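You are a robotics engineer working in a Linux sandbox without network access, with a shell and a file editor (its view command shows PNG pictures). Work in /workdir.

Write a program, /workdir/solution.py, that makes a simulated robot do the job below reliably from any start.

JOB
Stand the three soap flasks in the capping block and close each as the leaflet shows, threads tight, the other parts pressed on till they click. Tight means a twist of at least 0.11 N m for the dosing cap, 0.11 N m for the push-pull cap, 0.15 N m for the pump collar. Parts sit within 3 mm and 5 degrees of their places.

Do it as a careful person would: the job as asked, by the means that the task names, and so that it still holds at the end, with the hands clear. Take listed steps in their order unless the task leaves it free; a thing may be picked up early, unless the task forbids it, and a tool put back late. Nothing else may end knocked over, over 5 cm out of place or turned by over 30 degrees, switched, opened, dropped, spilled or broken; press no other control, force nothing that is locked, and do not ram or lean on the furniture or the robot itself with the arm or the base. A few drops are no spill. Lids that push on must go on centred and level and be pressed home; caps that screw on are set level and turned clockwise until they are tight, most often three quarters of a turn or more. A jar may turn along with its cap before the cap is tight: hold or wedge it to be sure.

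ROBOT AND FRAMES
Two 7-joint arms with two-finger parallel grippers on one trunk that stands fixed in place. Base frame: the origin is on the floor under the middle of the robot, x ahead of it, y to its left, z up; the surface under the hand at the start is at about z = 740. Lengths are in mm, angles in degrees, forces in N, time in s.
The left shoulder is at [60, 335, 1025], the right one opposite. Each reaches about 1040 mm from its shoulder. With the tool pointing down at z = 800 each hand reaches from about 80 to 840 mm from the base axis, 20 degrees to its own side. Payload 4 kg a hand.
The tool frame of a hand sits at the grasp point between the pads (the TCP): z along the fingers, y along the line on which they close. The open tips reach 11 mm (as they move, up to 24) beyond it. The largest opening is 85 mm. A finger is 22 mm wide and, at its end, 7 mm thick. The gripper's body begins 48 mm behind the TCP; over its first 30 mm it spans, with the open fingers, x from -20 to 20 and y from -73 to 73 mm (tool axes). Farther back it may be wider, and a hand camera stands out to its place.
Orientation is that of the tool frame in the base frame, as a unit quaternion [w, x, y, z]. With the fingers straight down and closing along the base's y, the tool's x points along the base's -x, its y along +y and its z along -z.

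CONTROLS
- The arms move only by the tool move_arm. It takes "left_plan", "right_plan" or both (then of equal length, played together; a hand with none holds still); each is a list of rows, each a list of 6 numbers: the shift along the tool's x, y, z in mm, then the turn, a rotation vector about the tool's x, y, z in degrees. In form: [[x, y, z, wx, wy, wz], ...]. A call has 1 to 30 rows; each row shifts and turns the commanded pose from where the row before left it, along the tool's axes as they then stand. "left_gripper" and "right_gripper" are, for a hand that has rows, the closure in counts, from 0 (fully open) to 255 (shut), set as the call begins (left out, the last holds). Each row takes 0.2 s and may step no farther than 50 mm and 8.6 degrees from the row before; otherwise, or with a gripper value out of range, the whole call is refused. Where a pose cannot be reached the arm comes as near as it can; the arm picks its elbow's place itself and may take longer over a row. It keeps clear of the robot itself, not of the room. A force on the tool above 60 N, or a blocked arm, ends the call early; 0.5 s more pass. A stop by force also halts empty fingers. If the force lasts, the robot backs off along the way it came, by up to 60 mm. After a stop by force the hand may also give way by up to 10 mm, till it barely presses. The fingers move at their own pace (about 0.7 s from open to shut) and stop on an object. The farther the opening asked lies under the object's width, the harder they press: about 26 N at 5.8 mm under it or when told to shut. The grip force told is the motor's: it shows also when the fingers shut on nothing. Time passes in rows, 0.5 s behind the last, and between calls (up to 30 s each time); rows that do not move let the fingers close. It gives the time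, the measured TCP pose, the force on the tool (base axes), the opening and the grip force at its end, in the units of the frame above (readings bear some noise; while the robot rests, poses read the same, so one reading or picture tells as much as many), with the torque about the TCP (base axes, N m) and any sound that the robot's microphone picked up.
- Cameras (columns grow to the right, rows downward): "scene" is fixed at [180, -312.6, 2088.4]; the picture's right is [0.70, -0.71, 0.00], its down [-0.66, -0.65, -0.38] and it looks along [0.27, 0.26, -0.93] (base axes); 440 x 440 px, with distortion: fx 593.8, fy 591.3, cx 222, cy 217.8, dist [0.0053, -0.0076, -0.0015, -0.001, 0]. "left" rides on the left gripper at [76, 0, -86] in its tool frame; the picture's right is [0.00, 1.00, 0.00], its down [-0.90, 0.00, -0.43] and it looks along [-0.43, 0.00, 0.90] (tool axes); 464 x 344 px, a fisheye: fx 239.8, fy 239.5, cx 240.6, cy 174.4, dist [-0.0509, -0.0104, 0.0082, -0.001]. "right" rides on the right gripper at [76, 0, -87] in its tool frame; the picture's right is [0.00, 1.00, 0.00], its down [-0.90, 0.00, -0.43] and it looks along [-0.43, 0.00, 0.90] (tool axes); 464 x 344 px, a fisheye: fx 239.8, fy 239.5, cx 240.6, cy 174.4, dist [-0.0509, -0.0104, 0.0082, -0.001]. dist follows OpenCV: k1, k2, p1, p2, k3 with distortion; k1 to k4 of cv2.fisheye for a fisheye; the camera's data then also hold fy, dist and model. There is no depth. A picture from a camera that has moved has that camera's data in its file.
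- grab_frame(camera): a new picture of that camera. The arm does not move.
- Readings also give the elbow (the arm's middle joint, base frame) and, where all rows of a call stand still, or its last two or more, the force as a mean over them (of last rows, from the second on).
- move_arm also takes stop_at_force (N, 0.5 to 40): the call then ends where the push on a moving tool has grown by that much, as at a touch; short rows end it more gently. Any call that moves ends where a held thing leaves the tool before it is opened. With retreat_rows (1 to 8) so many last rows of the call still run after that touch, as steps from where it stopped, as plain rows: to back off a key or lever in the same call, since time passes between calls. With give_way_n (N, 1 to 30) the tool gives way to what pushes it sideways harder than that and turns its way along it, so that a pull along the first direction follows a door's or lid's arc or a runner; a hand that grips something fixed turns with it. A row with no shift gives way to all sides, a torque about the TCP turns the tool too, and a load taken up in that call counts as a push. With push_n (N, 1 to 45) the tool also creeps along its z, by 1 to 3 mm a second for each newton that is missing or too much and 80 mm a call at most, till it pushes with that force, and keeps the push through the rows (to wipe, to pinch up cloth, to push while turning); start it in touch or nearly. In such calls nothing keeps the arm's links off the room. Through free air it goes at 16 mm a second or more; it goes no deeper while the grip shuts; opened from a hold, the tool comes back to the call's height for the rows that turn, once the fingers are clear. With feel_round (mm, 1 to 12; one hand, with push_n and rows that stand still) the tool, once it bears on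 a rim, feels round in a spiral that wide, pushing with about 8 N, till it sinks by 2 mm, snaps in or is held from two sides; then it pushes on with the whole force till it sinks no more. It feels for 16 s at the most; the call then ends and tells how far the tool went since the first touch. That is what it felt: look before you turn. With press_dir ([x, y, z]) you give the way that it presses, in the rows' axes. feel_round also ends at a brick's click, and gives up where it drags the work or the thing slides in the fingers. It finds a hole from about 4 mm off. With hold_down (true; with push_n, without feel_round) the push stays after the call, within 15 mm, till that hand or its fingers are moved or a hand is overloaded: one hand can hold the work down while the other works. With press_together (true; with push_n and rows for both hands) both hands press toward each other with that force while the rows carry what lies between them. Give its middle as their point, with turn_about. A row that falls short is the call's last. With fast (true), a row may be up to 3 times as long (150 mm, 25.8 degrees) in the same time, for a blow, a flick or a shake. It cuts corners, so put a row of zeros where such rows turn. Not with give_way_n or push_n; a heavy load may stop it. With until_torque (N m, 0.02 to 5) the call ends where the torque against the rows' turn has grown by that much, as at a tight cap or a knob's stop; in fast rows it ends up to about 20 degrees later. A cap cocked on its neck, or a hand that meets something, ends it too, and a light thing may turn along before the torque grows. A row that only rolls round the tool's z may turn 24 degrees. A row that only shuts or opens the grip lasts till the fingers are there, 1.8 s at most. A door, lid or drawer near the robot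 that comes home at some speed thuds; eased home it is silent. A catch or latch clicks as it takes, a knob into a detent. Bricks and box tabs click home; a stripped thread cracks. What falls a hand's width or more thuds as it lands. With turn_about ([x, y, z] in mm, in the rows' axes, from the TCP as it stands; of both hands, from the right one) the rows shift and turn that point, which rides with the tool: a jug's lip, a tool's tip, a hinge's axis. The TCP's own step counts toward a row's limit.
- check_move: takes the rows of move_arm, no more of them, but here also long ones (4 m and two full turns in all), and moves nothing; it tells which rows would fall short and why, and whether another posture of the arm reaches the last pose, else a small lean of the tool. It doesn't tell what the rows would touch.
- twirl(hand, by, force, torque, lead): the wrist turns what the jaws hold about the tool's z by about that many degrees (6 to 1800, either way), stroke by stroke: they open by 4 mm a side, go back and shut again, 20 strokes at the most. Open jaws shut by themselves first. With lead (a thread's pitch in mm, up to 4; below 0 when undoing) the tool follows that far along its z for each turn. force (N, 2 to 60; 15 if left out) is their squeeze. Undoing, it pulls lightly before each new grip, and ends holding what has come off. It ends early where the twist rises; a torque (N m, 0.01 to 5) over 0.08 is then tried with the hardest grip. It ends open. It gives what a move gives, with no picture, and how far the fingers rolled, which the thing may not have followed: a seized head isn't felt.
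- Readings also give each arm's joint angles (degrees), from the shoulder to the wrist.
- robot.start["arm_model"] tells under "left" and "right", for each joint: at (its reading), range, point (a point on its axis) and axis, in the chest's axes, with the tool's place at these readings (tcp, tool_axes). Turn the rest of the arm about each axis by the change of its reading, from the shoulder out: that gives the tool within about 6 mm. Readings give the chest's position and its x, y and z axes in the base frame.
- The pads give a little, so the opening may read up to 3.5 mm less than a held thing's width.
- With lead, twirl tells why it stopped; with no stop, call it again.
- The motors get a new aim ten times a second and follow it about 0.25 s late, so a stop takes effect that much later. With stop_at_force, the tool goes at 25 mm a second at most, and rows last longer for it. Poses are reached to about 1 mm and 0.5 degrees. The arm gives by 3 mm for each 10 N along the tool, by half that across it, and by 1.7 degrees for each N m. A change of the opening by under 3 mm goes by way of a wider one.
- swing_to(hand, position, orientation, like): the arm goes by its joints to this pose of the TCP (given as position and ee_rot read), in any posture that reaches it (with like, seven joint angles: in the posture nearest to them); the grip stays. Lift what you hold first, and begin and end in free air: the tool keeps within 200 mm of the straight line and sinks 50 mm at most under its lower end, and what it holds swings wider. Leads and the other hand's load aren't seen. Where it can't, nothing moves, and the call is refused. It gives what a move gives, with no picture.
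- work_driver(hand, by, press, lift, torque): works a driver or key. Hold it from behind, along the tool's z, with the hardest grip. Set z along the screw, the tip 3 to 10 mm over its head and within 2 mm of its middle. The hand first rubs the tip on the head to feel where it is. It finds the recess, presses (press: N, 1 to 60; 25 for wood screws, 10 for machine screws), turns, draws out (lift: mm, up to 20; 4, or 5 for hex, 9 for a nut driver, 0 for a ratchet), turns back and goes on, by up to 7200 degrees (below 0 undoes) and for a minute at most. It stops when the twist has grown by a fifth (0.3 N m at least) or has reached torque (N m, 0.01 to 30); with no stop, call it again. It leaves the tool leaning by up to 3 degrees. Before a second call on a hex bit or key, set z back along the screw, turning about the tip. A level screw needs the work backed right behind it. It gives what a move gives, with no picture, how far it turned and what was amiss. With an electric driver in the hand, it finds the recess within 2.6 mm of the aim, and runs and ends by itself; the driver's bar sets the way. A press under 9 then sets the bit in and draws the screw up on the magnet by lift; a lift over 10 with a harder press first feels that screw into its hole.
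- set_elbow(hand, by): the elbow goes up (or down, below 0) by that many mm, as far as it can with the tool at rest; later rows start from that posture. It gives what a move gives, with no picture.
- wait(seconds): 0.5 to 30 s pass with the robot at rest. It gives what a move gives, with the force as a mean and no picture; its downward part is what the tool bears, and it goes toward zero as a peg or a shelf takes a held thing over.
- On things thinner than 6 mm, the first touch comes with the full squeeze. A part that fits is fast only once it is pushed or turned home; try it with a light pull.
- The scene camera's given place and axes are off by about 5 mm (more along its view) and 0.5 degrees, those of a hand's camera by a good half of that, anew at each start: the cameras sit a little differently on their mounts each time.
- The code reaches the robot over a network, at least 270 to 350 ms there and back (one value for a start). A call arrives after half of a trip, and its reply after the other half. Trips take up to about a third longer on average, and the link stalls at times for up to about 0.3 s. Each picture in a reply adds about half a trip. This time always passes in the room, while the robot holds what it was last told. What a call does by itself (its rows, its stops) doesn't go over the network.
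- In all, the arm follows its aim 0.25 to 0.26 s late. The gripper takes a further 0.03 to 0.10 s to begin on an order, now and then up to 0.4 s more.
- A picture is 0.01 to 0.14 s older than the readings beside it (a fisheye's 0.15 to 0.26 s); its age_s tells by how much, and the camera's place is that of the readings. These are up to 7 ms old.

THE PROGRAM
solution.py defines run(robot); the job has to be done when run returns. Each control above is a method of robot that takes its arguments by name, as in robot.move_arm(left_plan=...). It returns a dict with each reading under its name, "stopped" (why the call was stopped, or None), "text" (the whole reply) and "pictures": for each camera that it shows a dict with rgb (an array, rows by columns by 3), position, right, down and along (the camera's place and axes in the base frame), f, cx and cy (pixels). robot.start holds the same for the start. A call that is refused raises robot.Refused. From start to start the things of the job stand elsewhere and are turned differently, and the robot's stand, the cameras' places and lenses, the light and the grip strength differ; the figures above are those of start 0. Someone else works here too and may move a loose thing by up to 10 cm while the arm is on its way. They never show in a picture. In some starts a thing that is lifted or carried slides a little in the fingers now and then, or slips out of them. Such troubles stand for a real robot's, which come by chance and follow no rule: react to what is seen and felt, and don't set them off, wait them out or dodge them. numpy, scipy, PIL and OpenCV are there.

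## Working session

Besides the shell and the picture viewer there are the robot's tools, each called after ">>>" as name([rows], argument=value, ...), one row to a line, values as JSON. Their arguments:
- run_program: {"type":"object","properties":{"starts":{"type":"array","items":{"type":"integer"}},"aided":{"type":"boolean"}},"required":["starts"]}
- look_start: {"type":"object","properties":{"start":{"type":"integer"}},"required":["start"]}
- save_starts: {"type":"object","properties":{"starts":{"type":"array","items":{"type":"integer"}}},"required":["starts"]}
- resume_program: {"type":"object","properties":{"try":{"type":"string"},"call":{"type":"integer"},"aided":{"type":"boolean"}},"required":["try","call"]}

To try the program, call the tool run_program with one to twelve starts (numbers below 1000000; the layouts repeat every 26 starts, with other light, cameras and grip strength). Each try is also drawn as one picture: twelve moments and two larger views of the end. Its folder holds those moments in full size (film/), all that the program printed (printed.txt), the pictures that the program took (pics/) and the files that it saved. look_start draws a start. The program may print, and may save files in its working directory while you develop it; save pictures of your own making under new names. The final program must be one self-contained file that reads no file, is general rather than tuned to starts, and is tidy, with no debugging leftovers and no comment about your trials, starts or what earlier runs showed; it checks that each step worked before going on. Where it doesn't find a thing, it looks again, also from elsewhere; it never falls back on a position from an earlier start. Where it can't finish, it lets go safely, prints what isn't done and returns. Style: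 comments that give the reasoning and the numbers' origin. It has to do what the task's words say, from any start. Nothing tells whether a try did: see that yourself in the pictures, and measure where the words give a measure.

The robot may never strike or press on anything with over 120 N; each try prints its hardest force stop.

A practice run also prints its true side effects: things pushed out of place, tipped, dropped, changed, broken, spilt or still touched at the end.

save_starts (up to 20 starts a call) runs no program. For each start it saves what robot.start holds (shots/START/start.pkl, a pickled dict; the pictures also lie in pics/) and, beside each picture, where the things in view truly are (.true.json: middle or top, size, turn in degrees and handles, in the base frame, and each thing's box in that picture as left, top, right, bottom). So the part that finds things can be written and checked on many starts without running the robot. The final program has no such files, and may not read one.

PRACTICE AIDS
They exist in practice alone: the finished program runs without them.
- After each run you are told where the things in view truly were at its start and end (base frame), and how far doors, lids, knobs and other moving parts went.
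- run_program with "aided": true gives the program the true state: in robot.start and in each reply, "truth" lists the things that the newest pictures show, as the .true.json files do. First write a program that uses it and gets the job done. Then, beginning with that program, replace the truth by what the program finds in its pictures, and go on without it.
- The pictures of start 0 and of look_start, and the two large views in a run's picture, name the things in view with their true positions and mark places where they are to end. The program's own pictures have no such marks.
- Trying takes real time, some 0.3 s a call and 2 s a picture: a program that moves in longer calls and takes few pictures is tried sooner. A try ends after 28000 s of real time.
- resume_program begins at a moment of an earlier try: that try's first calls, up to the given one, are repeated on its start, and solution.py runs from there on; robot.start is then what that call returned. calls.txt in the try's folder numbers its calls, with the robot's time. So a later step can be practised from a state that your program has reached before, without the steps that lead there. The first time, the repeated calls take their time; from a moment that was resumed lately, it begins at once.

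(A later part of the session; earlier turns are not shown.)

```bash
cd /workdir && ls && ls src dev runs | head -150 && wc -l src/*.py && cat src/a_head.py src/b_things.py
```

```text
dev
pics
runs
shots
solution.py
src
start0
dev:
a.png
b.png
base.py
build.sh
cal1.py
cam.py
data.py
dims.py
ev1.py
ev2.py
exp.py
lay.py
looks.py
mock.py
model.py
mont.py
mounts.pkl
o.py
pl.sh
prof
run1.py
run2.py
run3.py
scene0.png
scene1.png
scene2.png
scenes.pkl
show.py
src_021
t1.py
t2.py
tail.py
tr.sh
truth.pkl
v1.py
v2.py
vis.py
x1.py

runs:
003_start1
004_start3
005_start3
006_start3
007_start7
008_start7
009_start0
010_start0
011_start0
012_start0
013_start0
014_start0
015_start0
016_start0
017_start0
018_start0
018_start1
018_start2
018_start3
019_start10
019_start11
019_start12
019_start13
019_start14
019_start4
019_start5
019_start6
019_start7
019_start8
019_start9
020_start15
020_start16
020_start17
020_start18
020_start19
020_start20
020_start21
020_start22
020_start23
020_start24
020_start25
021_start0
021_start11
021_start12
021_start15
021_start16
021_start19
021_start2
021_start4
021_start5
021_start6
021_start7
021_start8

src:
a_head.py
b_things.py
c_vision.py
d_scene.py
e_arm.py
f_plan.py
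g_job.py
   64 src/a_head.py
  148 src/b_things.py
  332 src/c_vision.py
  275 src/d_scene.py
  204 src/e_arm.py
  343 src/f_plan.py
  471 src/g_job.py
 1837 total
"""Stand three soap flasks in the capping block and close them as the leaflet shows.

Lengths are in mm, angles in degrees, forces in N, torques in N m.
"""
from functools import lru_cache
from itertools import permutations, product, takewhile

import cv2
import numpy as np
from scipy.spatial.transform import Rotation

# ---------------------------------------------------------------- geometry

UP = np.array([0.0, 0.0, 1.0])
EYE = np.eye(3)
DOWN = np.diag([-1.0, 1.0, -1.0])  # fingers down, closing along the base's y


def turn(vector):
    """Rotation matrix of a rotation vector in degrees."""
    return cv2.Rodrigues(np.radians(np.array(vector, float)))[0]


def turn_vector(R):
    return Rotation.from_matrix(R).as_rotvec(degrees=True)


def yawed(angle):
    return turn([0, 0, angle])


def tool(yaw, lean=0.0):
    """Hand pointing down. With yaw 0 its camera is on the robot's side; lean > 0 lifts the camera."""
    return yawed(yaw) @ turn([0, lean, 0]) @ DOWN


def unit(v):
    return v / (np.sqrt(np.einsum('...i,...i', v, v))[..., None] + 1e-12)


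def wrap(angle):
    return (np.asarray(angle) + 180) % 360 - 180


def heading(v):
    return float(np.degrees(np.arctan2(v[1], v[0])))


def angle_between(a, b):
    return float(np.degrees(np.arccos(np.clip(unit(a) @ unit(b), -1, 1))))


def ramp(x, zero, one):
    return np.clip((x - zero) / (one - zero), 0, 1)


def corners(low, high):
    return np.array([[x, y, z] for x in (low[0], high[0]) for y in (low[1], high[1]) for z in (low[2], high[2])], float)


def box_distance(X, low, high):
    gaps = [np.maximum(a - X[..., i], X[..., i] - b) for i, (a, b) in enumerate(zip(low, high))]
    return np.sqrt(sum(np.maximum(gap, 0) ** 2 for gap in gaps)) + np.minimum(np.maximum.reduce(gaps), 0)


# ---------------------------------------------------------------- the things

TABLE = 740.0  # height of the bench top, from the task


class Shape:
    """A solid as a union of convex pieces. Its origin is the middle of its base, z is its axis."""

    def __init__(self, colour, pieces, under=()):
        self.colour = colour
        self.upper = pieces  # while it stands, the pieces under these are shaded, clear or in a holder
        self.pieces = [*pieces, *under]
        self.points = np.vstack(self.pieces)
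        self.bounds = self.points.min(0), self.points.max(0)
        self.piece_bounds = [(piece.min(0), piece.max(0)) for piece in self.pieces]
        self.height = self.points[:, 2].max()
        self.heart = (np.vstack(pieces)[:, 2].min() + self.height) / 2  # height of the middle of what shows best
        self.radius = np.hypot(self.points[:, 0], self.points[:, 1]).max()
        self.girth = self.points[:, 1].max()  # the radius, leaving out a spout


def rings(*sections, at=(0, 0)):
    """Convex piece spanned by circles, each given as (height, radius)."""
    a = np.radians(np.arange(0, 360, 15))
    return np.vstack([np.c_[at[0] + r * np.cos(a), at[1] + r * np.sin(a), np.full(len(a), h)] for h, r in sections])


def ovals(*sections):
    """Convex piece spanned by superellipses, each given as (height, half length, half width, exponent)."""
    a = np.radians(np.arange(5, 360, 10))
    c, s = np.cos(a), np.sin(a)
    return np.vstack([np.c_[x * np.sign(c) * np.abs(c) ** (2 / n), y * np.sign(s) * np.abs(s) ** (2 / n),
                            np.full(len(a), h)] for h, x, y, n in sections])


def flask_shape(colour, neck):
    body = ovals((10, 26, 16.3, 4.2), (85, 26, 16.8, 4.2), (94, 22.8, 16.8, 3), (103, neck, neck, 2))
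    return Shape(colour, [body, rings((103, neck), (120, neck))], [ovals((0, 26, 16.3, 4.2), (10, 26, 16.3, 4.2))])


SPOUT = rings((0, 3), (31.5, 3)) @ turn([0, 90, 0]).T + [0, 0, 19.5]
BORE = rings((18, 7.5))  # the hole in the collar's top
SHAPES = {
    'blue flask': flask_shape('blue', 14.5),
    'green flask': flask_shape('green', 11),
    'pink flask': flask_shape('pink', 11.7),
    'insert': Shape('orange', [rings((0, 10.3), (9, 10.3)), rings((9, 13), (11, 13)), rings((11, 8), (27, 7))]),
    'dosing cap': Shape('red', [rings((0, 17.5), (38, 18), (40, 16))]),
    'push-pull cap': Shape('yellow', [rings((0, 15.3), (16.5, 15.3)), rings((16, 10.5), (21, 10.5)),
                                      rings((21, 4.3), (36, 4.3))]),
    'nozzle': Shape('navy', [rings((0, 8.6), (16.5, 9.2), (18, 7.8))]),
    'dust cover': Shape('mint', [rings((12, 13.4), (27, 13.4), (29, 12))], [rings((0, 13.8), (12, 13.8))]),
    'collar': Shape('black', [rings((0, 16.5), (16.5, 16.5), (18, 15))]),
    'pump head': Shape('white', [rings((17.5, 12.5), (24, 12.5)), SPOUT], [rings((0, 7.3), (17.5, 7.3))]),
    'pump': Shape('white', [rings((85, 12.5), (87, 12.5)), rings((87, 7), (102, 7)), rings((102, 4), (116, 4))],
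                  [rings((0, 2.5), (55, 2.5)), rings((55, 7), (85, 7))]),
    'tube': Shape('black', [rings((0, 10), (88, 10))]),
    'ring': Shape('black', [rings((0, 16.5), (12, 16.5))]),
    'peg': Shape('black', [rings((0, 4), (16, 4))]),
    'board': Shape('wood', [corners((-105, -100, 0), (105, 100, 10))]),
    'block': Shape('block', [corners((-34.7, -126.5, 0), (36.7, 126.5, 36))]),
    'leaflet': Shape('paper', [np.array([[x, y, z] for y in (-210, 210) for x, z in ((6, 0), (146, 265))], float)]),
}
PITCH, POCKET_FLOOR = 84.2, 8.0  # spacing of the block's pockets, and their floor over the bench
ON_BOARD = {'tube': (68, -62, 10), 'peg': (0, -62, 10), 'ring': (-66, 62, 10)}
SHEET = np.array([-0.883, 0, 0.469])  # the leaflet's normal: it leans back by 28 degrees
CUPS = ('dosing cap', 'nozzle', 'dust cover', 'collar')  # their outline is the same either way up
FLASKS = ('blue flask', 'green flask', 'pink flask')
PARTS = ('insert', 'dosing cap', 'push-pull cap', 'nozzle', 'dust cover', 'collar', 'pump head')
# The leaflet's steps after the flasks, in its order. For each part: its flask, and the height of its base
# over the flask's base where it stops if it misses, where it rests when set on, and where it ends.
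SEATS = {'insert': ('blue flask', 120, 113, 111), 'dosing cap': ('blue flask', 120, 112, 106),
         'push-pull cap': ('green flask', 120, 111, 105), 'nozzle': ('green flask', 141, 138, 128),
         'dust cover': ('green flask', 146, 126, 123), 'pump': ('pink flask', 120, 35, 35),
         'collar': ('pink flask', 122, 113, 107), 'pump head': ('pink flask', 151, 148, 139)}
ORDER = FLASKS + tuple(SEATS)


class Thing:
    def __init__(self, name, p, R=EYE):
        self.name, self.shape = name, SHAPES[name]
        self.p, self.R = np.array(p, float), np.array(R, float)
        self.match = 0.0  # how well its outline agreed with the pictures, 0 to 1

    def moved(self, p=None, R=None):
        return Thing(self.name, self.p if p is None else p, self.R if R is None else R)

    def nudged(self, change):
        """Shifted by the first three numbers and turned about its middle by the last three."""
        Q, middle = turn(change[3:]), self.middle
        return self.moved(middle + change[:3] + Q @ (self.p - middle), Q @ self.R)

    def at(self, local):
        return np.asarray(local, float) @ self.R.T + self.p

    @property
    def middle(self):
        return self.at([0, 0, self.shape.height / 2])

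    @property
    def heart(self):
        return self.at([0, 0, self.shape.heart])

    @property
    def tilt(self):
        return angle_between(self.R[:, 2], UP)

    @property
    def bottom(self):
        return self.at(self.shape.points)[:, 2].min()

    @property
    def top(self):
        return self.at(self.shape.points)[:, 2].max()

    def resting(self, floor):
        return self.moved(self.p + UP * (floor - self.bottom))

    def appearance(self, sight):
        """The colour and the pieces by which it is known at the end of this line of sight."""
        if self.tilt > 45:
            return self.shape.colour, self.shape.pieces
        if self.name == 'collar' and unit(sight) @ self.R[:, 2] < -0.8 and np.linalg.norm(sight) < 220:
            return 'bore', [BORE]  # from close above, its glossy top is as grey as the bench
        return self.shape.colour, self.shape.upper

    def distance(self, X):
        """Signed distance of the points X from the thing's hull."""
        L, shape = (X - self.p) @ self.R, self.shape
        if self.name == 'leaflet':
            # Its foot plate and prop fill the space behind it.
            return np.maximum(box_distance(L, (0, -210, 0), (193, 210, 265)), L @ SHEET)
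        if self.name == 'block':
            solid = np.minimum(box_distance(L, *shape.bounds), box_distance(L, (-14, -150, 0), (14, 150, 8)))
            L = L - np.clip(np.round(L[..., 1:2] / PITCH), -1, 1) * [0, PITCH, 0]
            return np.maximum(solid, -box_distance(L, (-17.7, -27, POCKET_FLOOR), (17.7, 27, 200)))
        if self.name == 'board':
            return box_distance(L, *shape.bounds)
        nearest, r = np.inf, np.hypot(L[..., 0], L[..., 1])
        for low, high in shape.piece_bounds:
            if abs(low[0] + high[1]) < 0.01:  # a round piece
                piece = box_distance(np.stack([r, L[..., 2]], -1), (-high[0], low[2]), (high[0], high[2]))
            else:
                piece = box_distance(L, low, high)
            nearest = np.minimum(nearest, piece)
        return nearest
```

```bash
cd /workdir && cat src/c_vision.py
```

```text
# ---------------------------------------------------------------- pictures

def tip_reach(opening):
    """How far the fingertips stand beyond the TCP; the linkage draws them back as it opens."""
    return float(np.interp(opening, [18, 32, 45, 58, 72, 85], [24, 23.3, 22, 19.7, 16.2, 11]))


def finger_boxes(opening):
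    """Pad, backing and knuckle of both fingers, as (low, high) corners in the tool frame."""
    w, tip = opening / 2, tip_reach(opening)
    right = [((-11, w, tip - 38), (11, w + 7.5, tip)),
             ((-11, w, tip - 40), (11, w + 13, tip - 7)),
             ((-15, w, tip - 58), (15, w + 30, tip - 38))]
    return right + [((a[0], -b[1], a[2]), (b[0], -a[1], b[2])) for a, b in right]


# Hue, its tolerance and the saturation at the rim of each plastic, once the bench is balanced to grey.
COLOURS = {'blue': (216, 16, 0.14), 'green': (125, 13, 0.13), 'pink': (334, 19, 0.12),
           'orange': (21, 7, 0.50), 'red': (357, 9, 0.40), 'yellow': (47, 8, 0.48),
           'navy': (220, 18, 0.30), 'mint': (146, 11, 0.20), 'wood': (32, 9, 0.25)}


class Camera:
    """A hand's camera: its lens, its colour cast and the correction of its mounting."""

    def __init__(self, picture):
        self.focal = np.array([picture['f'], picture['fy']])
        self.centre = np.array([picture['cx'], picture['cy']])
        self.dist = np.array(picture['dist'], float)
        self.cast = np.ones(3)
        self.mount = np.zeros(6)  # shift and turn in the camera's own axes
        rows, columns = picture['rgb'].shape[:2]
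        uv = (np.dstack(np.meshgrid(np.arange(columns), np.arange(rows))) - self.centre) / self.focal
        radius = np.linalg.norm(uv, axis=2)
        angles = np.linspace(0, 1.5, 300)
        off_axis = np.interp(radius, self.bent(angles), angles)
        self.rays = np.dstack([unit(uv) * np.sin(off_axis)[..., None], np.cos(off_axis)])
        self.lit = radius < 1.0  # the fisheye's corners are black

    def bent(self, angle):
        return angle * np.polyval(np.r_[self.dist[::-1], 1], angle ** 2)

    def pixels(self, local):
        angle = np.minimum(np.arctan2(np.hypot(local[..., 0], local[..., 1]), local[..., 2]), 1.4)
        return self.centre + self.focal * unit(local[..., :2]) * self.bent(angle)[..., None]


class View:
    """One picture of a hand's camera, with the pose and the opening that the hand had."""

    def __init__(self, camera, picture, hand_p, hand_R, opening):
        self.camera, self.rgb = camera, picture['rgb'].astype(np.float32)
        self.given_p = np.array(picture['position'], float)
        self.given_R = np.c_[picture['right'], picture['down'], picture['along']]
        self.hand_p, self.hand_R, self.opening = hand_p, hand_R, opening
        self.maps = {}
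        self.clear = camera.lit & ~self.gripper_mask()

    def pose(self, mount=None):
        mount = self.camera.mount if mount is None else mount
        return self.given_p + self.given_R @ mount[:3], self.given_R @ turn(mount[3:])

    def pixels(self, X):
        p, R = self.pose()
        return self.camera.pixels((X - p) @ R)

    def gripper_mask(self):
        # 1.5 mm of margin for the mounting error; the linkage runs from the knuckles to the palm.
        boxes = [corners(np.subtract(a, 1.5), np.add(b, 1.5)) for a, b in finger_boxes(self.opening)]
        w, z = self.opening / 2, tip_reach(self.opening) - 42
        for side in (1, -1):
            knuckle, root = corners((-21, w - 8, z - 10), (21, w + 32, z)), corners((-21, 0, -85), (21, 76, -62))
            boxes.append(np.vstack([knuckle, root]) * [1, side, 1])
        boxes.append(corners((-38, -40, -105), (38, 40, -68)))
        mask = np.zeros(self.rgb.shape[:2], np.uint8)
        for box in boxes:
            # Midpoints too, since the fisheye bends straight edges.
            points = ((box[:, None] + box[None]) / 2).reshape(-1, 3) @ self.hand_R.T + self.hand_p
            cv2.fillConvexPoly(mask, cv2.convexHull(self.pixels(points).round().astype(np.int32)), 1)
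        return mask > 0

    def covered_by(self, leaflet):
        """The pixels that show the leaflet, whose drawings have the parts' own colours."""
        if 'leaflet' not in self.maps:
            eye, R = self.pose()
            eye, rays = (eye - leaflet.p) @ leaflet.R, self.camera.rays @ (R.T @ leaflet.R)
            reach = -(eye @ SHEET) / np.minimum(rays @ SHEET, -1e-6)
            hit = eye + rays * reach[..., None]
            self.maps['leaflet'] = (np.abs(hit[..., 1]) < 212) & (hit[..., 2] > 0) & (hit[..., 2] < 268)
        return self.maps['leaflet']

    def sample(self, image, X):
        """The image's values where the points X appear, and whether they are in plain sight."""
        u, v = np.moveaxis(self.pixels(X).round().astype(int), -1, 0)
        rows, columns = self.clear.shape
        inside = (u >= 0) & (u < columns) & (v >= 0) & (v < rows)
        u, v = np.clip(u, 0, columns - 1), np.clip(v, 0, rows - 1)
        return image[v, u], inside & self.clear[v, u]

    def likeness(self, colour):
        """For each pixel, from 0 to 1: how much it looks like that colour."""
        if 'hsv' not in self.maps:
            self.maps['hsv'] = cv2.split(cv2.cvtColor(self.rgb / self.camera.cast.astype(np.float32), cv2.COLOR_RGB2HSV))
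        if colour not in self.maps:
            hue, saturation, value = self.maps['hsv']
            if colour in COLOURS:
                middle, tolerance, rim = COLOURS[colour]
                like = ramp(180 - np.abs(np.abs(hue - middle) - 180), 1.3 * tolerance, 0.7 * tolerance)
                like *= ramp(saturation, rim - 0.1, rim + 0.1) * ramp(value, 15, 30)
            elif colour == 'block':
                like = ramp(saturation, 0.15, 0.35)
            elif colour == 'bore':
                like = ramp(value / (cv2.morphologyEx(value, cv2.MORPH_CLOSE, np.ones((31, 31))) + 1), 0.7, 0.4)
            elif colour == 'paper':
                level, ok = self.sample(value, bench_plane(TABLE)[10:-30:3, 35:-30:3])
                # Sunlit bench and walls are bright too, but only the leaflet has thin dark lines all over.
                paper = cv2.morphologyEx(value, cv2.MORPH_CLOSE, np.ones((7, 7))) + 1
                like = ramp(paper / np.median(level[ok]), 1.0, 1.25) * ramp(saturation, 0.35, 0.25)
                lines = cv2.blur(ramp(1 - value / paper, 0.1, 0.2) * like * self.clear, (41, 41))
                like *= ramp(lines, 0.01, 0.03)
            elif colour == 'black':
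                # Black and white are told against their surroundings, as the arm's shadow halves the brightness.
                ratio = value / self.surroundings(value)
                like = ramp(ratio, 0.75, 0.45) * ramp(saturation * ratio, 0.3, 0.2)
            else:
                white = value * (1 - saturation)
                level = np.minimum(self.surroundings(value), 1.2 * self.surroundings(white))
                like = ramp(white / level, 1.1, 1.35) * ramp(saturation, 0.25, 0.12)
            self.maps[colour] = like.astype(np.float32)
        return self.maps[colour]

    def surroundings(self, value):
        small = np.where(self.clear, value, np.median(value[self.clear]))[::4, ::4]
        small = cv2.medianBlur(np.clip(small, 1, 255).astype(np.uint8), 21)
        return cv2.resize(small, value.shape[::-1]).astype(np.float32)


BENCH_X, BENCH_Y, CELL = np.arange(280, 1080, 4.0), np.arange(-600, 680, 4.0), 4.0


def bench_plane(z):
    return np.stack(np.broadcast_arrays(BENCH_X[:, None], BENCH_Y[None], z), -1).astype(float)


def balance(camera, views):
    """The bench is grey and fills most of the survey, so its median colour is the camera's cast."""
    seen = [view.sample(view.rgb, bench_plane(TABLE)[10:-30:3, 35:-30:3]) for view in views]
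    colours = np.vstack([rgb[ok] for rgb, ok in seen]) + 1
    camera.cast = np.median(colours / colours.mean(1, keepdims=True), 0)


def vote(views, colour, z, leaflet=None):
    """Map of the bench at height z: the share of the views that show the colour there."""
    plane = bench_plane(z)
    total, count = 0.0, 0.5
    for view in views:
        like, ok = view.sample(view.likeness(colour), plane)
        if leaflet is not None:
            ok &= ~view.sample(view.covered_by(leaflet), plane)[0]
        total, count = total + like * ok, count + ok
    return (total / count).astype(np.float32)


def peaks(score, count, apart):
    score, found = score.copy(), []
    for _ in range(count):
        i, j = np.unravel_index(np.argmax(score), score.shape)
        found.append((float(score[i, j]), np.array([BENCH_X[i], BENCH_Y[j]])))
        cv2.circle(score, (int(j), int(i)), int(apart / CELL), -9, -1)
    return found


def slab_score(votes, half_x, half_y, yaw, shift=0.0, behind=True, border=16):
    """Mean vote within a turned rectangle less the mean vote in a border round it."""
    n = int((np.hypot(half_x + abs(shift), half_y) + border) / CELL) + 1
    grid = np.stack(np.broadcast_arrays(*np.ogrid[-n:n + 1, -n:n + 1], 0), -1) * CELL @ yawed(yaw)
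    outside = np.maximum(np.abs(grid[..., 0] - shift) - half_x, np.abs(grid[..., 1]) - half_y)
    inner, outer = outside <= 0, (outside > 0) & (outside <= border)
    if not behind:
        outer &= grid[..., 0] < shift + half_x
    return cv2.filter2D(votes, -1, inner / inner.sum() - outer / outer.sum(), borderType=cv2.BORDER_CONSTANT)


class Outline:
    """The pixels of one view that lie near a thing's outline, in mm on a plane through the thing."""

    def __init__(self, view, thing, softness, others=()):
        camera = view.camera
        self.view, (self.eye, R) = view, view.pose()
        colour, self.pieces = thing.appearance(thing.middle - self.eye)
        points = thing.at(np.vstack(self.pieces))
        sight = points.mean(0) - self.eye
        self.range, along = np.linalg.norm(sight), unit(sight)
        across = unit(np.cross(R[:, 1], along))
        self.axes = np.c_[across, np.cross(along, across), along]
        self.pixel = self.range / camera.focal[0]
        self.soft = max(softness, 0.7 * self.pixel)
        self.usable = False
        if np.min(unit(points - self.eye) @ along) < 0.3 or along @ R[:, 2] < 0.45:
            return
        uv = view.pixels(np.vstack([points, (points + points[::-1]) / 2]))
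        margin = 5 * self.soft / self.pixel + 0.1 * np.ptp(uv, axis=0).max()
        low, high = np.maximum(uv.min(0) - margin, 0).astype(int), np.maximum(uv.max(0) + margin, 0).astype(int)
        stride = int(1 + np.sqrt(np.prod(high - low) / 8000))
        window = np.s_[low[1]:high[1]:stride, low[0]:high[0]:stride]
        clear = view.clear[window]
        rays, like = camera.rays[window][clear] @ R.T, view.likeness(colour)[window][clear]
        self.xy = self.flat(rays)
        distance = self.distance(thing)
        band = np.flatnonzero(np.abs(distance) < 4 * self.soft)
        if len(band) > 500:
            band = band[np.linspace(0, len(band) - 1, 500).astype(int)]
        steps, extent = np.arange(self.range - 4, 40, -5.0)[:70], np.abs(self.xy[band]).max(initial=0) * 1.4
        for other in others:
            near = steps[other.distance(self.eye + along * steps[:, None]) < extent]
            if len(near) and len(band):
                band = band[other.distance(self.eye + rays[band] * near[:, None, None]).min(0) > 1.5]
        self.xy, self.like, distance = self.xy[band], like[band], distance[band]
        if len(band) < 25:
            return
        # Only an outline that is seen on at least half of its round tells where the thing is.
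        sectors = (np.arctan2(self.xy[:, 1], self.xy[:, 0]) * 6 / np.pi // 1)[distance > 0]
        self.share = len(set(sectors)) / 12
        self.usable = self.share >= 0.5 and np.sum(distance < 0) > 8

    def flat(self, directions):
        local = directions @ self.axes
        return local[:, :2] * (self.range / np.maximum(local[:, 2:], 1e-3))

    def distance(self, thing):
        """Signed distance of the pixels from the thing's silhouette."""
        nearest = np.inf
        for piece in self.pieces:
            points = self.flat(thing.at(piece) - self.eye)
            hull = points[cv2.convexHull(points.astype(np.float32), returnPoints=False)[:, 0]]
            normals = unit(np.roll(hull, -1, 0) - hull)[:, ::-1] * [1, -1]
            nearest = np.minimum(nearest, (normals @ self.xy.T - np.sum(normals * hull, 1)[:, None]).max(0))
        return nearest

    def residual(self, thing, grown=0.0):
        cover = 0.5 - 0.5 * np.tanh((self.distance(thing) - grown * self.pixel) / (2 * self.soft))
        # This weight makes one view worth about a third of a pixel, on the scale of the priors.
        return (cover - self.like) * np.sqrt(500 * self.share / len(cover))

    def match(self, thing):
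        """The colour's share just inside the outline less its share just outside."""
        distance = self.distance(thing)
        inside, outside = distance < -0.5 * self.soft, distance > 0.5 * self.soft
        return self.like[inside].mean() - self.like[outside].mean() if inside.any() and outside.any() else 0.0


def fit(thing, views, spread, others=(), softness=(2.0, 0.0), floor=None):
    """Move the thing till its outline agrees with the views.

    spread: how far it may plausibly shift along and turn about the base's axes; 0 holds it fast.
    floor: the height that it has to rest on.
    """
    spread = np.array(spread, float)
    free = np.flatnonzero(spread)

    def placed(x):
        change = np.zeros(6)
        change[free] = x[:-1]
        return thing.nudged(change) if floor is None else thing.nudged(change).resting(floor)

    # The last unknown is how much blur and the colour threshold swell the outline, in pixels.
    x, scale, outlines = np.zeros(len(free) + 1), np.r_[spread[free], 0.3], []
    for soft in softness:
        outlines = [o for o in (Outline(view, placed(x), soft, others) for view in views) if o.usable]
        if not outlines:
            return thing.moved()

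        def residual(x):
            guess = placed(x)
            return np.concatenate([o.residual(guess, x[-1]) for o in outlines] + [x / scale])

        for _ in range(8):
            r = residual(x)
            J = np.stack([(residual(x + step) - r) / 0.1 for step in 0.1 * np.eye(len(x))], 1)
            step = -np.linalg.solve(J.T @ J, J.T @ r)
            x = x + step * min(1, 8 / (np.abs(step).max() + 1e-9))
            if np.abs(step).max() < 0.05 + 0.1 * soft:
                break
    return judged(placed(x), views, others)


def judged(thing, views, others=(), soft=1.2):
    """The thing with its match filled in. The shapes are true to about a millimetre, hence the softness."""
    outlines = [o for o in (Outline(view, thing, soft, others) for view in views) if o.usable]
    thing.match = float(sum(o.match(thing) * o.share for o in outlines) / (sum(o.share for o in outlines) + 0.1))
    return thing


def calibrate(things, views, softness, others=(), spread=(10, 10, 0, 0, 0, 10)):
    """Correct the cameras' mountings, and the things' places with them, till all views agree."""
    cameras = list({id(view.camera): view.camera for view in views}.values())
    size = 6 * (len(cameras) + len(things))
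    # The mountings are off by about 3 mm and 0.3 degrees, says the task.
    scale = np.r_[np.tile([3, 3, 3, 0.4, 0.4, 0.4], len(cameras)), np.tile(np.maximum(spread, 1e-3), len(things))]
    for soft in softness:
        H, g = np.diag(scale ** -2.0), np.zeros(size)
        g[:6 * len(cameras)] = np.concatenate([camera.mount for camera in cameras])
        g /= scale ** 2
        for i, thing in enumerate(things):
            screens = [other for other in others if other is not thing and other.name != 'board'
                       and other.distance(thing.middle) < 150]
            for view in views:
                outline = Outline(view, thing, soft, screens)
                if not outline.usable:
                    continue
                r = outline.residual(thing)
                J = np.stack([outline.residual(thing.nudged(step)) - r for step in 0.1 * np.eye(6)], 1) / 0.1
                swell = (outline.residual(thing, 0.1) - r) / 0.1
                swell /= np.sqrt(swell @ swell + 1)
                J, r = J - np.outer(swell, swell @ J), r - swell * (swell @ r)
                # A camera that shifts or turns sees what it would see if the thing moved the other way.
                eye, R = view.pose()
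                link, j, k = np.zeros((6, size)), 6 * cameras.index(view.camera), 6 * (len(cameras) + i)
                link[:3, j:j + 3] = link[3:, j + 3:j + 6] = -R
                link[:3, j + 3:j + 6] = np.radians(np.cross(thing.middle - eye, R.T).T)
                link[:, k:k + 6] = np.eye(6)
                weight = (0.02 + max(outline.match(thing), 0)) ** 2
                H += weight * link.T @ (J.T @ J) @ link
                g += weight * link.T @ (J.T @ r)
        step = -np.linalg.solve(H, g).reshape(-1, 6)
        for camera, change in zip(cameras, step):
            camera.mount = camera.mount + change
        for thing, change in zip(things, step[len(cameras):]):
            better = thing.nudged(change)
            thing.p, thing.R = better.p, better.R
```

```bash
cd /workdir && cat src/d_scene.py
```

```text
# ---------------------------------------------------------------- finding the things

SIDE_WALL, BACK_WALL = 600, 480  # from the block, which is bolted to the bench, to the walls on its right and behind it
TURNING, LEANING = (15, 15, 0, 0, 0, 30), (5, 5, 0, 12, 12, 20)  # spreads for fit
# The tilts at which a thing rests on its side; they follow from its profile, and are 90 degrees for the others.
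LYING = {'insert': (73, 109), 'push-pull cap': (90, 119), 'pump head': (73,), 'pump': (83, 106)}
SEEN = 0.35  # a thing matches its outline by 0.5 to 0.9, a place without it by less than 0.3


def best_of(things):
    return max(things, key=lambda thing: thing.match)


def nearest(views, thing, count=6):
    """The closest of the views that have the thing in sight."""
    seeing = [view for view in views if view.sample(view.clear, thing.middle)[1]]
    return sorted(seeing, key=lambda view: np.linalg.norm(view.given_p - thing.middle))[:count]


class Scene:
    """What is known of the bench: every thing's last seen pose."""

    def __init__(self):
        self.things = {}
        self.pockets = {}  # flask name -> offset of its pocket along the block
        self.mounted = []  # names of the things that are on their seats
        self.set_down = set()  # names of the things that are known only from where the hand let them go

    def __getitem__(self, name):
        return self.things[name]

    def __setitem__(self, name, thing):
        self.things[name] = thing

    def others(self, *names):
        return [thing for name, thing in self.things.items() if name not in names]

    def screens(self, thing):
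        """Things near enough to hide a part of this one. The board only ever lies under it."""
        return [other for other in self.others(thing.name, 'board') if other.distance(thing.middle) < 150]

    def floor(self, xy):
        """Height of what a small thing would stand on at this place."""
        heights = np.arange(TABLE + 40, TABLE, -0.5)
        column = np.c_[np.tile(xy[:2], (len(heights), 1)), heights]
        solid = np.min([self[name].distance(column) for name in ('block', 'board')], 0) <= 0
        return heights[solid].max() if solid.any() else TABLE

    def floors(self, spot, radius):
        """The heights of all that lies within the radius round the spot."""
        return sorted({self.floor(spot + yawed(a) @ [r, 0, 0]) for r, a in [(0, 0), *product([radius], range(0, 360, 45))]})

    @property
    def wall(self):
        return self['block'].p[1] - SIDE_WALL

    def copy(self, *without):
        scene = Scene()
        scene.things = {thing.name: thing for thing in self.others(*without)}
        scene.pockets, scene.mounted = self.pockets, list(self.mounted)
        return scene

    def loose(self):
        return [self[name] for name in FLASKS + PARTS if name in self.things and name not in self.mounted]

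    def seat(self, name):
        """The pose in which the thing is to end."""
        block = self['block']
        if name in FLASKS:
            return Thing(name, block.at([0, self.pockets[name], POCKET_FLOOR]), block.R @ yawed(90))
        flask, _, _, home = SEATS[name]
        return Thing(name, self[flask].p + UP * home, block.R @ yawed(180))

    @property
    def next(self):
        return next((name for name in ORDER if name not in self.mounted), None)

    def on_seat(self, name):
        """Whether the thing is on its seat, if perhaps not yet pressed or screwed down."""
        off = self[name].p - self.seat(name).p
        return name == self.next and self[name].tilt < 4 and np.hypot(*off[:2]) < 4 and -3 < off[2] < 13

    def entry(self, name):
        """How far over its seat the thing has to be to clear all that is under it."""
        seat = self.seat(name)
        under = [self[other] for other in self.stack(seat)[1:]] + [self['block']]
        return max(thing.p[2] + thing.shape.height for thing in under) - seat.p[2]

    def stack(self, thing):
        """Names of the thing and of all that is mounted on the same axis."""
        return [thing.name] + [name for name in self.mounted if np.linalg.norm((self[name].p - thing.p)[:2]) < 20]

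    def gap(self, X, radius, skip=()):
        """The least distance between these spheres and the room or the things, but for those to skip."""
        # Heights are known well and fingers have to come close to the bench, so those gaps count fourfold.
        under = X[:, 2] - radius
        gaps = [4 * (under.min() - TABLE), np.min(X[:, 1] - radius) - self.wall - 8,
                self['block'].p[0] + BACK_WALL - 8 - np.max(X[:, 0] + radius)]
        for thing in self.others(*skip):
            x, y, z = thing.middle
            size = thing.shape.radius + thing.shape.height / 2 + 35
            near = np.flatnonzero(under < z + (size if thing.R[2, 2] < 0.99 else thing.shape.height / 2 + 35))
            near = near[np.hypot(X[near, 0] - x, X[near, 1] - y) < size + radius[near]]
            if len(near):
                gap = np.min(thing.distance(X[near]) - radius[near])
                gaps.append(4 * gap if thing.name == 'board' else gap - 10 * (thing.name == 'leaflet'))
        return min(gaps)

    def track(self, name, views):
        """The thing as these views show it near its last place, or None if it is not there."""
        was = self[name]
        now = fit(was, views, TURNING, self.screens(was), (3, 1.5, 0))
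        return now if now.match > SEEN and np.linalg.norm(now.middle - was.middle) < 7 else None

    def find_slab(self, views, name, votes):
        half_x, half_y, _ = SHAPES[name].bounds[1]
        _, xy, yaw = max((peaks(slab_score(votes, half_x, half_y, yaw), 1, 0)[0] + (yaw,) for yaw in range(-90, 90, 6)),
                         key=lambda found: found[0])
        return fit(Thing(name, [*xy, TABLE], yawed(yaw)), views, TURNING, softness=(4, 2))

    def find_block(self, views):
        """The block, turned so that its labels face along its own -x, and the label of each pocket."""
        block = self.find_slab(views, 'block', vote(views, 'block', TABLE + 20))
        readings = []
        for side in (block, block.moved(R=block.R @ yawed(180))):
            facing = [view for view in views if (view.pose()[0] - side.p) @ side.R[:, 0] < -80]
            score = np.zeros((3, 3))
            for view in facing:
                for i, name in enumerate(FLASKS):
                    for j in range(3):
                        patch = side.at([[-34, (j - 1) * PITCH + y, z] for y in (-15, -5, 5, 15) for z in (14, 18, 22)])
                        like, ok = view.sample(view.likeness(SHAPES[name].colour), patch)
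                        score[i, j] += np.mean(like * ok)
            order = max(permutations(range(3)), key=lambda order: score[range(3), order].sum())
            readings.append((score[range(3), order].sum(), side, order))
        strength, side, order = max(readings, key=lambda reading: reading[0])
        side.match = block.match if strength > 1 else 0.0
        self.pockets = {name: (j - 1) * PITCH for name, j in zip(FLASKS, order)}
        return side

    def find_board(self, views):
        """The board is nearly square; the black tube and ring on it tell how it is turned."""
        votes = vote(views, 'wood', TABLE + 8) * (self['block'].distance(bench_plane(TABLE + 8)) > 20)
        board = self.find_slab(views, 'board', votes.astype(np.float32))

        def blackness(guess):
            tube = guess.at(np.array(ON_BOARD['tube']) + np.outer([10, 30, 50, 70], UP))
            return sum(np.sum(np.multiply(*view.sample(view.likeness('black'), tube))) for view in views)

        board = max((board.moved(R=board.R @ yawed(a)) for a in (0, 90, 180, 270)), key=blackness)
        return fit(board, views, TURNING, softness=(2, 0))

    def find_leaflet(self, views):
        """A bright sheet that rises from the bench, with bare bench before its foot."""
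        votes = vote(views, 'paper', TABLE + 10)
        _, xy, yaw = max((peaks(slab_score(votes, 30, 210, yaw, shift=40, behind=False), 1, 0)[0] + (yaw,)
                          for yaw in range(-24, 25, 4)), key=lambda found: found[0])
        return fit(Thing('leaflet', [*xy, TABLE], yawed(yaw)), views, TURNING, softness=(6, 3))

    def spots(self, views, name):
        """The places where the views agree best on a patch of the thing's colour and size."""
        shape = SHAPES[name]
        z, size = TABLE + 5 + 0.6 * min(shape.height, 40), 2.5 if name in FLASKS else 1
        votes, plane = vote(views, shape.colour, z, self['leaflet']), bench_plane(z)
        score = cv2.GaussianBlur(votes, (0, 0), 1.3 * size) - cv2.GaussianBlur(votes, (0, 0), 6 * size)
        for other in self.others(name, 'board'):
            # The black ring and tube look like the collar and the block's labels like the flasks: a wide berth for those.
            alike = other.shape.colour == shape.colour or (other.name == 'block' and name in FLASKS)
            score[other.distance(plane - UP * 10 * (other.name == 'ring')) < (10 if alike else 4)] = -1
        found = peaks(score, 3, 25 * size)
        return [np.r_[xy, z] for strength, xy in found if strength >= 0.4 * found[0][0]] or [np.r_[found[0][1], z]]

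    def best_fit(self, views, name, spot, attitudes):
        """The best fit that starts from one of the attitudes, resting on anything that lies under the spot."""
        guesses = [Thing(name, spot - R[:, 2] * SHAPES[name].heart, R).resting(floor)
                   for floor in self.floors(spot, SHAPES[name].girth) for R in attitudes]
        views, screens = nearest(views, guesses[0]), self.screens(guesses[0])
        if len(guesses) > 3:
            guesses = sorted((judged(guess, views[:3], screens, 3) for guess in guesses), key=lambda guess: guess.match)[-3:]
        rough = best_of([fit(guess, views, TURNING, screens, (3, 1.5)) for guess in guesses])
        return fit(rough, views, TURNING, screens, (0,))

    def standing(self, views, name, spot):
        thing = self.best_fit(views, name, spot, [EYE])
        if name in FLASKS or name == 'pump head':
            yaws = range(0, 180 if name in FLASKS else 360, 30)
            thing = self.best_fit(views, name, thing.heart, [yawed(yaw) for yaw in yaws])
        return thing

    def fallen(self, views, name, spot):
        """The best fit on its side or on its head. A cup's outline does not tell its ends apart."""
        rolls = (73, -73) if name == 'pump head' else (90,)  # the spout's tip, or a flask's wide face, is on the bench
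        attitudes = [yawed(yaw) @ turn([0, tilt, 0]) @ yawed(roll) for yaw in range(0, 180 if name in CUPS else 360, 30)
                     for tilt in LYING.get(name, (90,)) for roll in rolls]
        attitudes += [yawed(yaw) @ DOWN for yaw in {'insert': [0], 'pump head': range(0, 360, 30)}.get(name, [])]
        return self.best_fit(views, name, spot, attitudes)

    def settle(self, views, name, spots):
        """The thing's pose at the best of these spots. Standing is likelier, so lying has to fit clearly better."""
        if name == 'pump':
            return best_of([self.fallen(views, name, spot) for spot in spots])
        upright, spot = max(((self.standing(views, name, spot), spot) for spot in spots), key=lambda pair: pair[0].match)
        fallen = self.fallen(views, name, upright.heart if name in PARTS else spots[0])
        self.debug = upright, fallen
        return fallen if fallen.match > upright.match + 0.06 else upright

    def find(self, views, name):
        """The thing's likeliest pose anywhere on the bench."""
        if name == 'pump':
            holder = Thing(name, self['tube'].p + 3 * UP)
            if judged(holder, nearest(views, holder), self.screens(holder), 2).match > 0.15:
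                holder.match = 1.0  # its place is known from the board, so a faint sight of it is enough
                return holder
        return self.settle(views, name, self.spots(views, name))

    def survey(self, views):
        self['block'] = self.find_block(views)
        self['leaflet'] = self.find_leaflet(views)
        self.set_board(self.find_board(views))
        for name in FLASKS + PARTS:
            self[name] = best_of([self.standing(views, name, spot) for spot in self.spots(views, name)])
        marks = [thing for thing in self.others('leaflet', *ON_BOARD) if thing.match > 0.2]
        calibrate(marks, views, (2.5, 1.5, 0), self.others())
        self.set_board(self['board'])
        for name in ORDER:
            self[name] = self.find(views, name)
        marks = [thing for thing in self.others('leaflet', 'pump', *ON_BOARD) if thing.tilt < 1]
        calibrate(marks, views, (0, 0), self.others())
        self.set_board(self['board'])

    def refresh(self, views, suspect):
        """Check every loose thing and find those anew that are gone, and the suspect. Returns their names."""
        names = [name for name in ORDER if name not in self.mounted]
        gone = [name for name in names if name == suspect or not self.track(name, nearest(views, self[name]))]
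        for name in gone:
            del self.things[name]
        for name in gone:
            self[name] = self.find(views, name)
        if self.next in gone:  # it may have fallen on to its seat
            seat = self.seat(self.next)
            seat = fit(seat, nearest(views, seat), (0, 0, 4, 0, 0, 30), self.screens(seat))
            if seat.match > max(self[self.next].match, SEEN):
                self[self.next] = seat
        self.set_down -= set(names)
        return gone

    def may_lean(self, thing):
        reach = thing.shape.girth + 1
        return (len(self.floors(thing.middle, reach)) > 1
                or any(other.distance(thing.middle) < reach for other in self.others(thing.name, 'board')))

    def doubtful(self, thing):
        """Whether distant views are not enough to tell how the thing rests."""
        return thing.tilt > 1 or (thing.name != 'pump' and (thing.match < 0.5 or self.may_lean(thing)))

    def refine(self, name, views):
        """Tell from close views how the thing rests."""
        thing = self.settle(views, name, [self[name].heart])
        if self.may_lean(thing):
            floor = self.floors(thing.middle, thing.shape.girth + 1)[0]
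            leaning = fit(thing, views, LEANING, self.screens(thing), (3, 1.5, 0), floor)
            self.debug += leaning,
            if leaning.match > thing.match + 0.03 and angle_between(leaning.R[:, 2], thing.R[:, 2]) > 6:
                thing = leaning
        self[name] = self.open_end_down(views, thing) if name in CUPS else thing

    def open_end_down(self, views, cup):
        return cup

    def set_board(self, board):
        self['board'] = board
        for name, place in ON_BOARD.items():
            self[name] = Thing(name, board.at(place))
```

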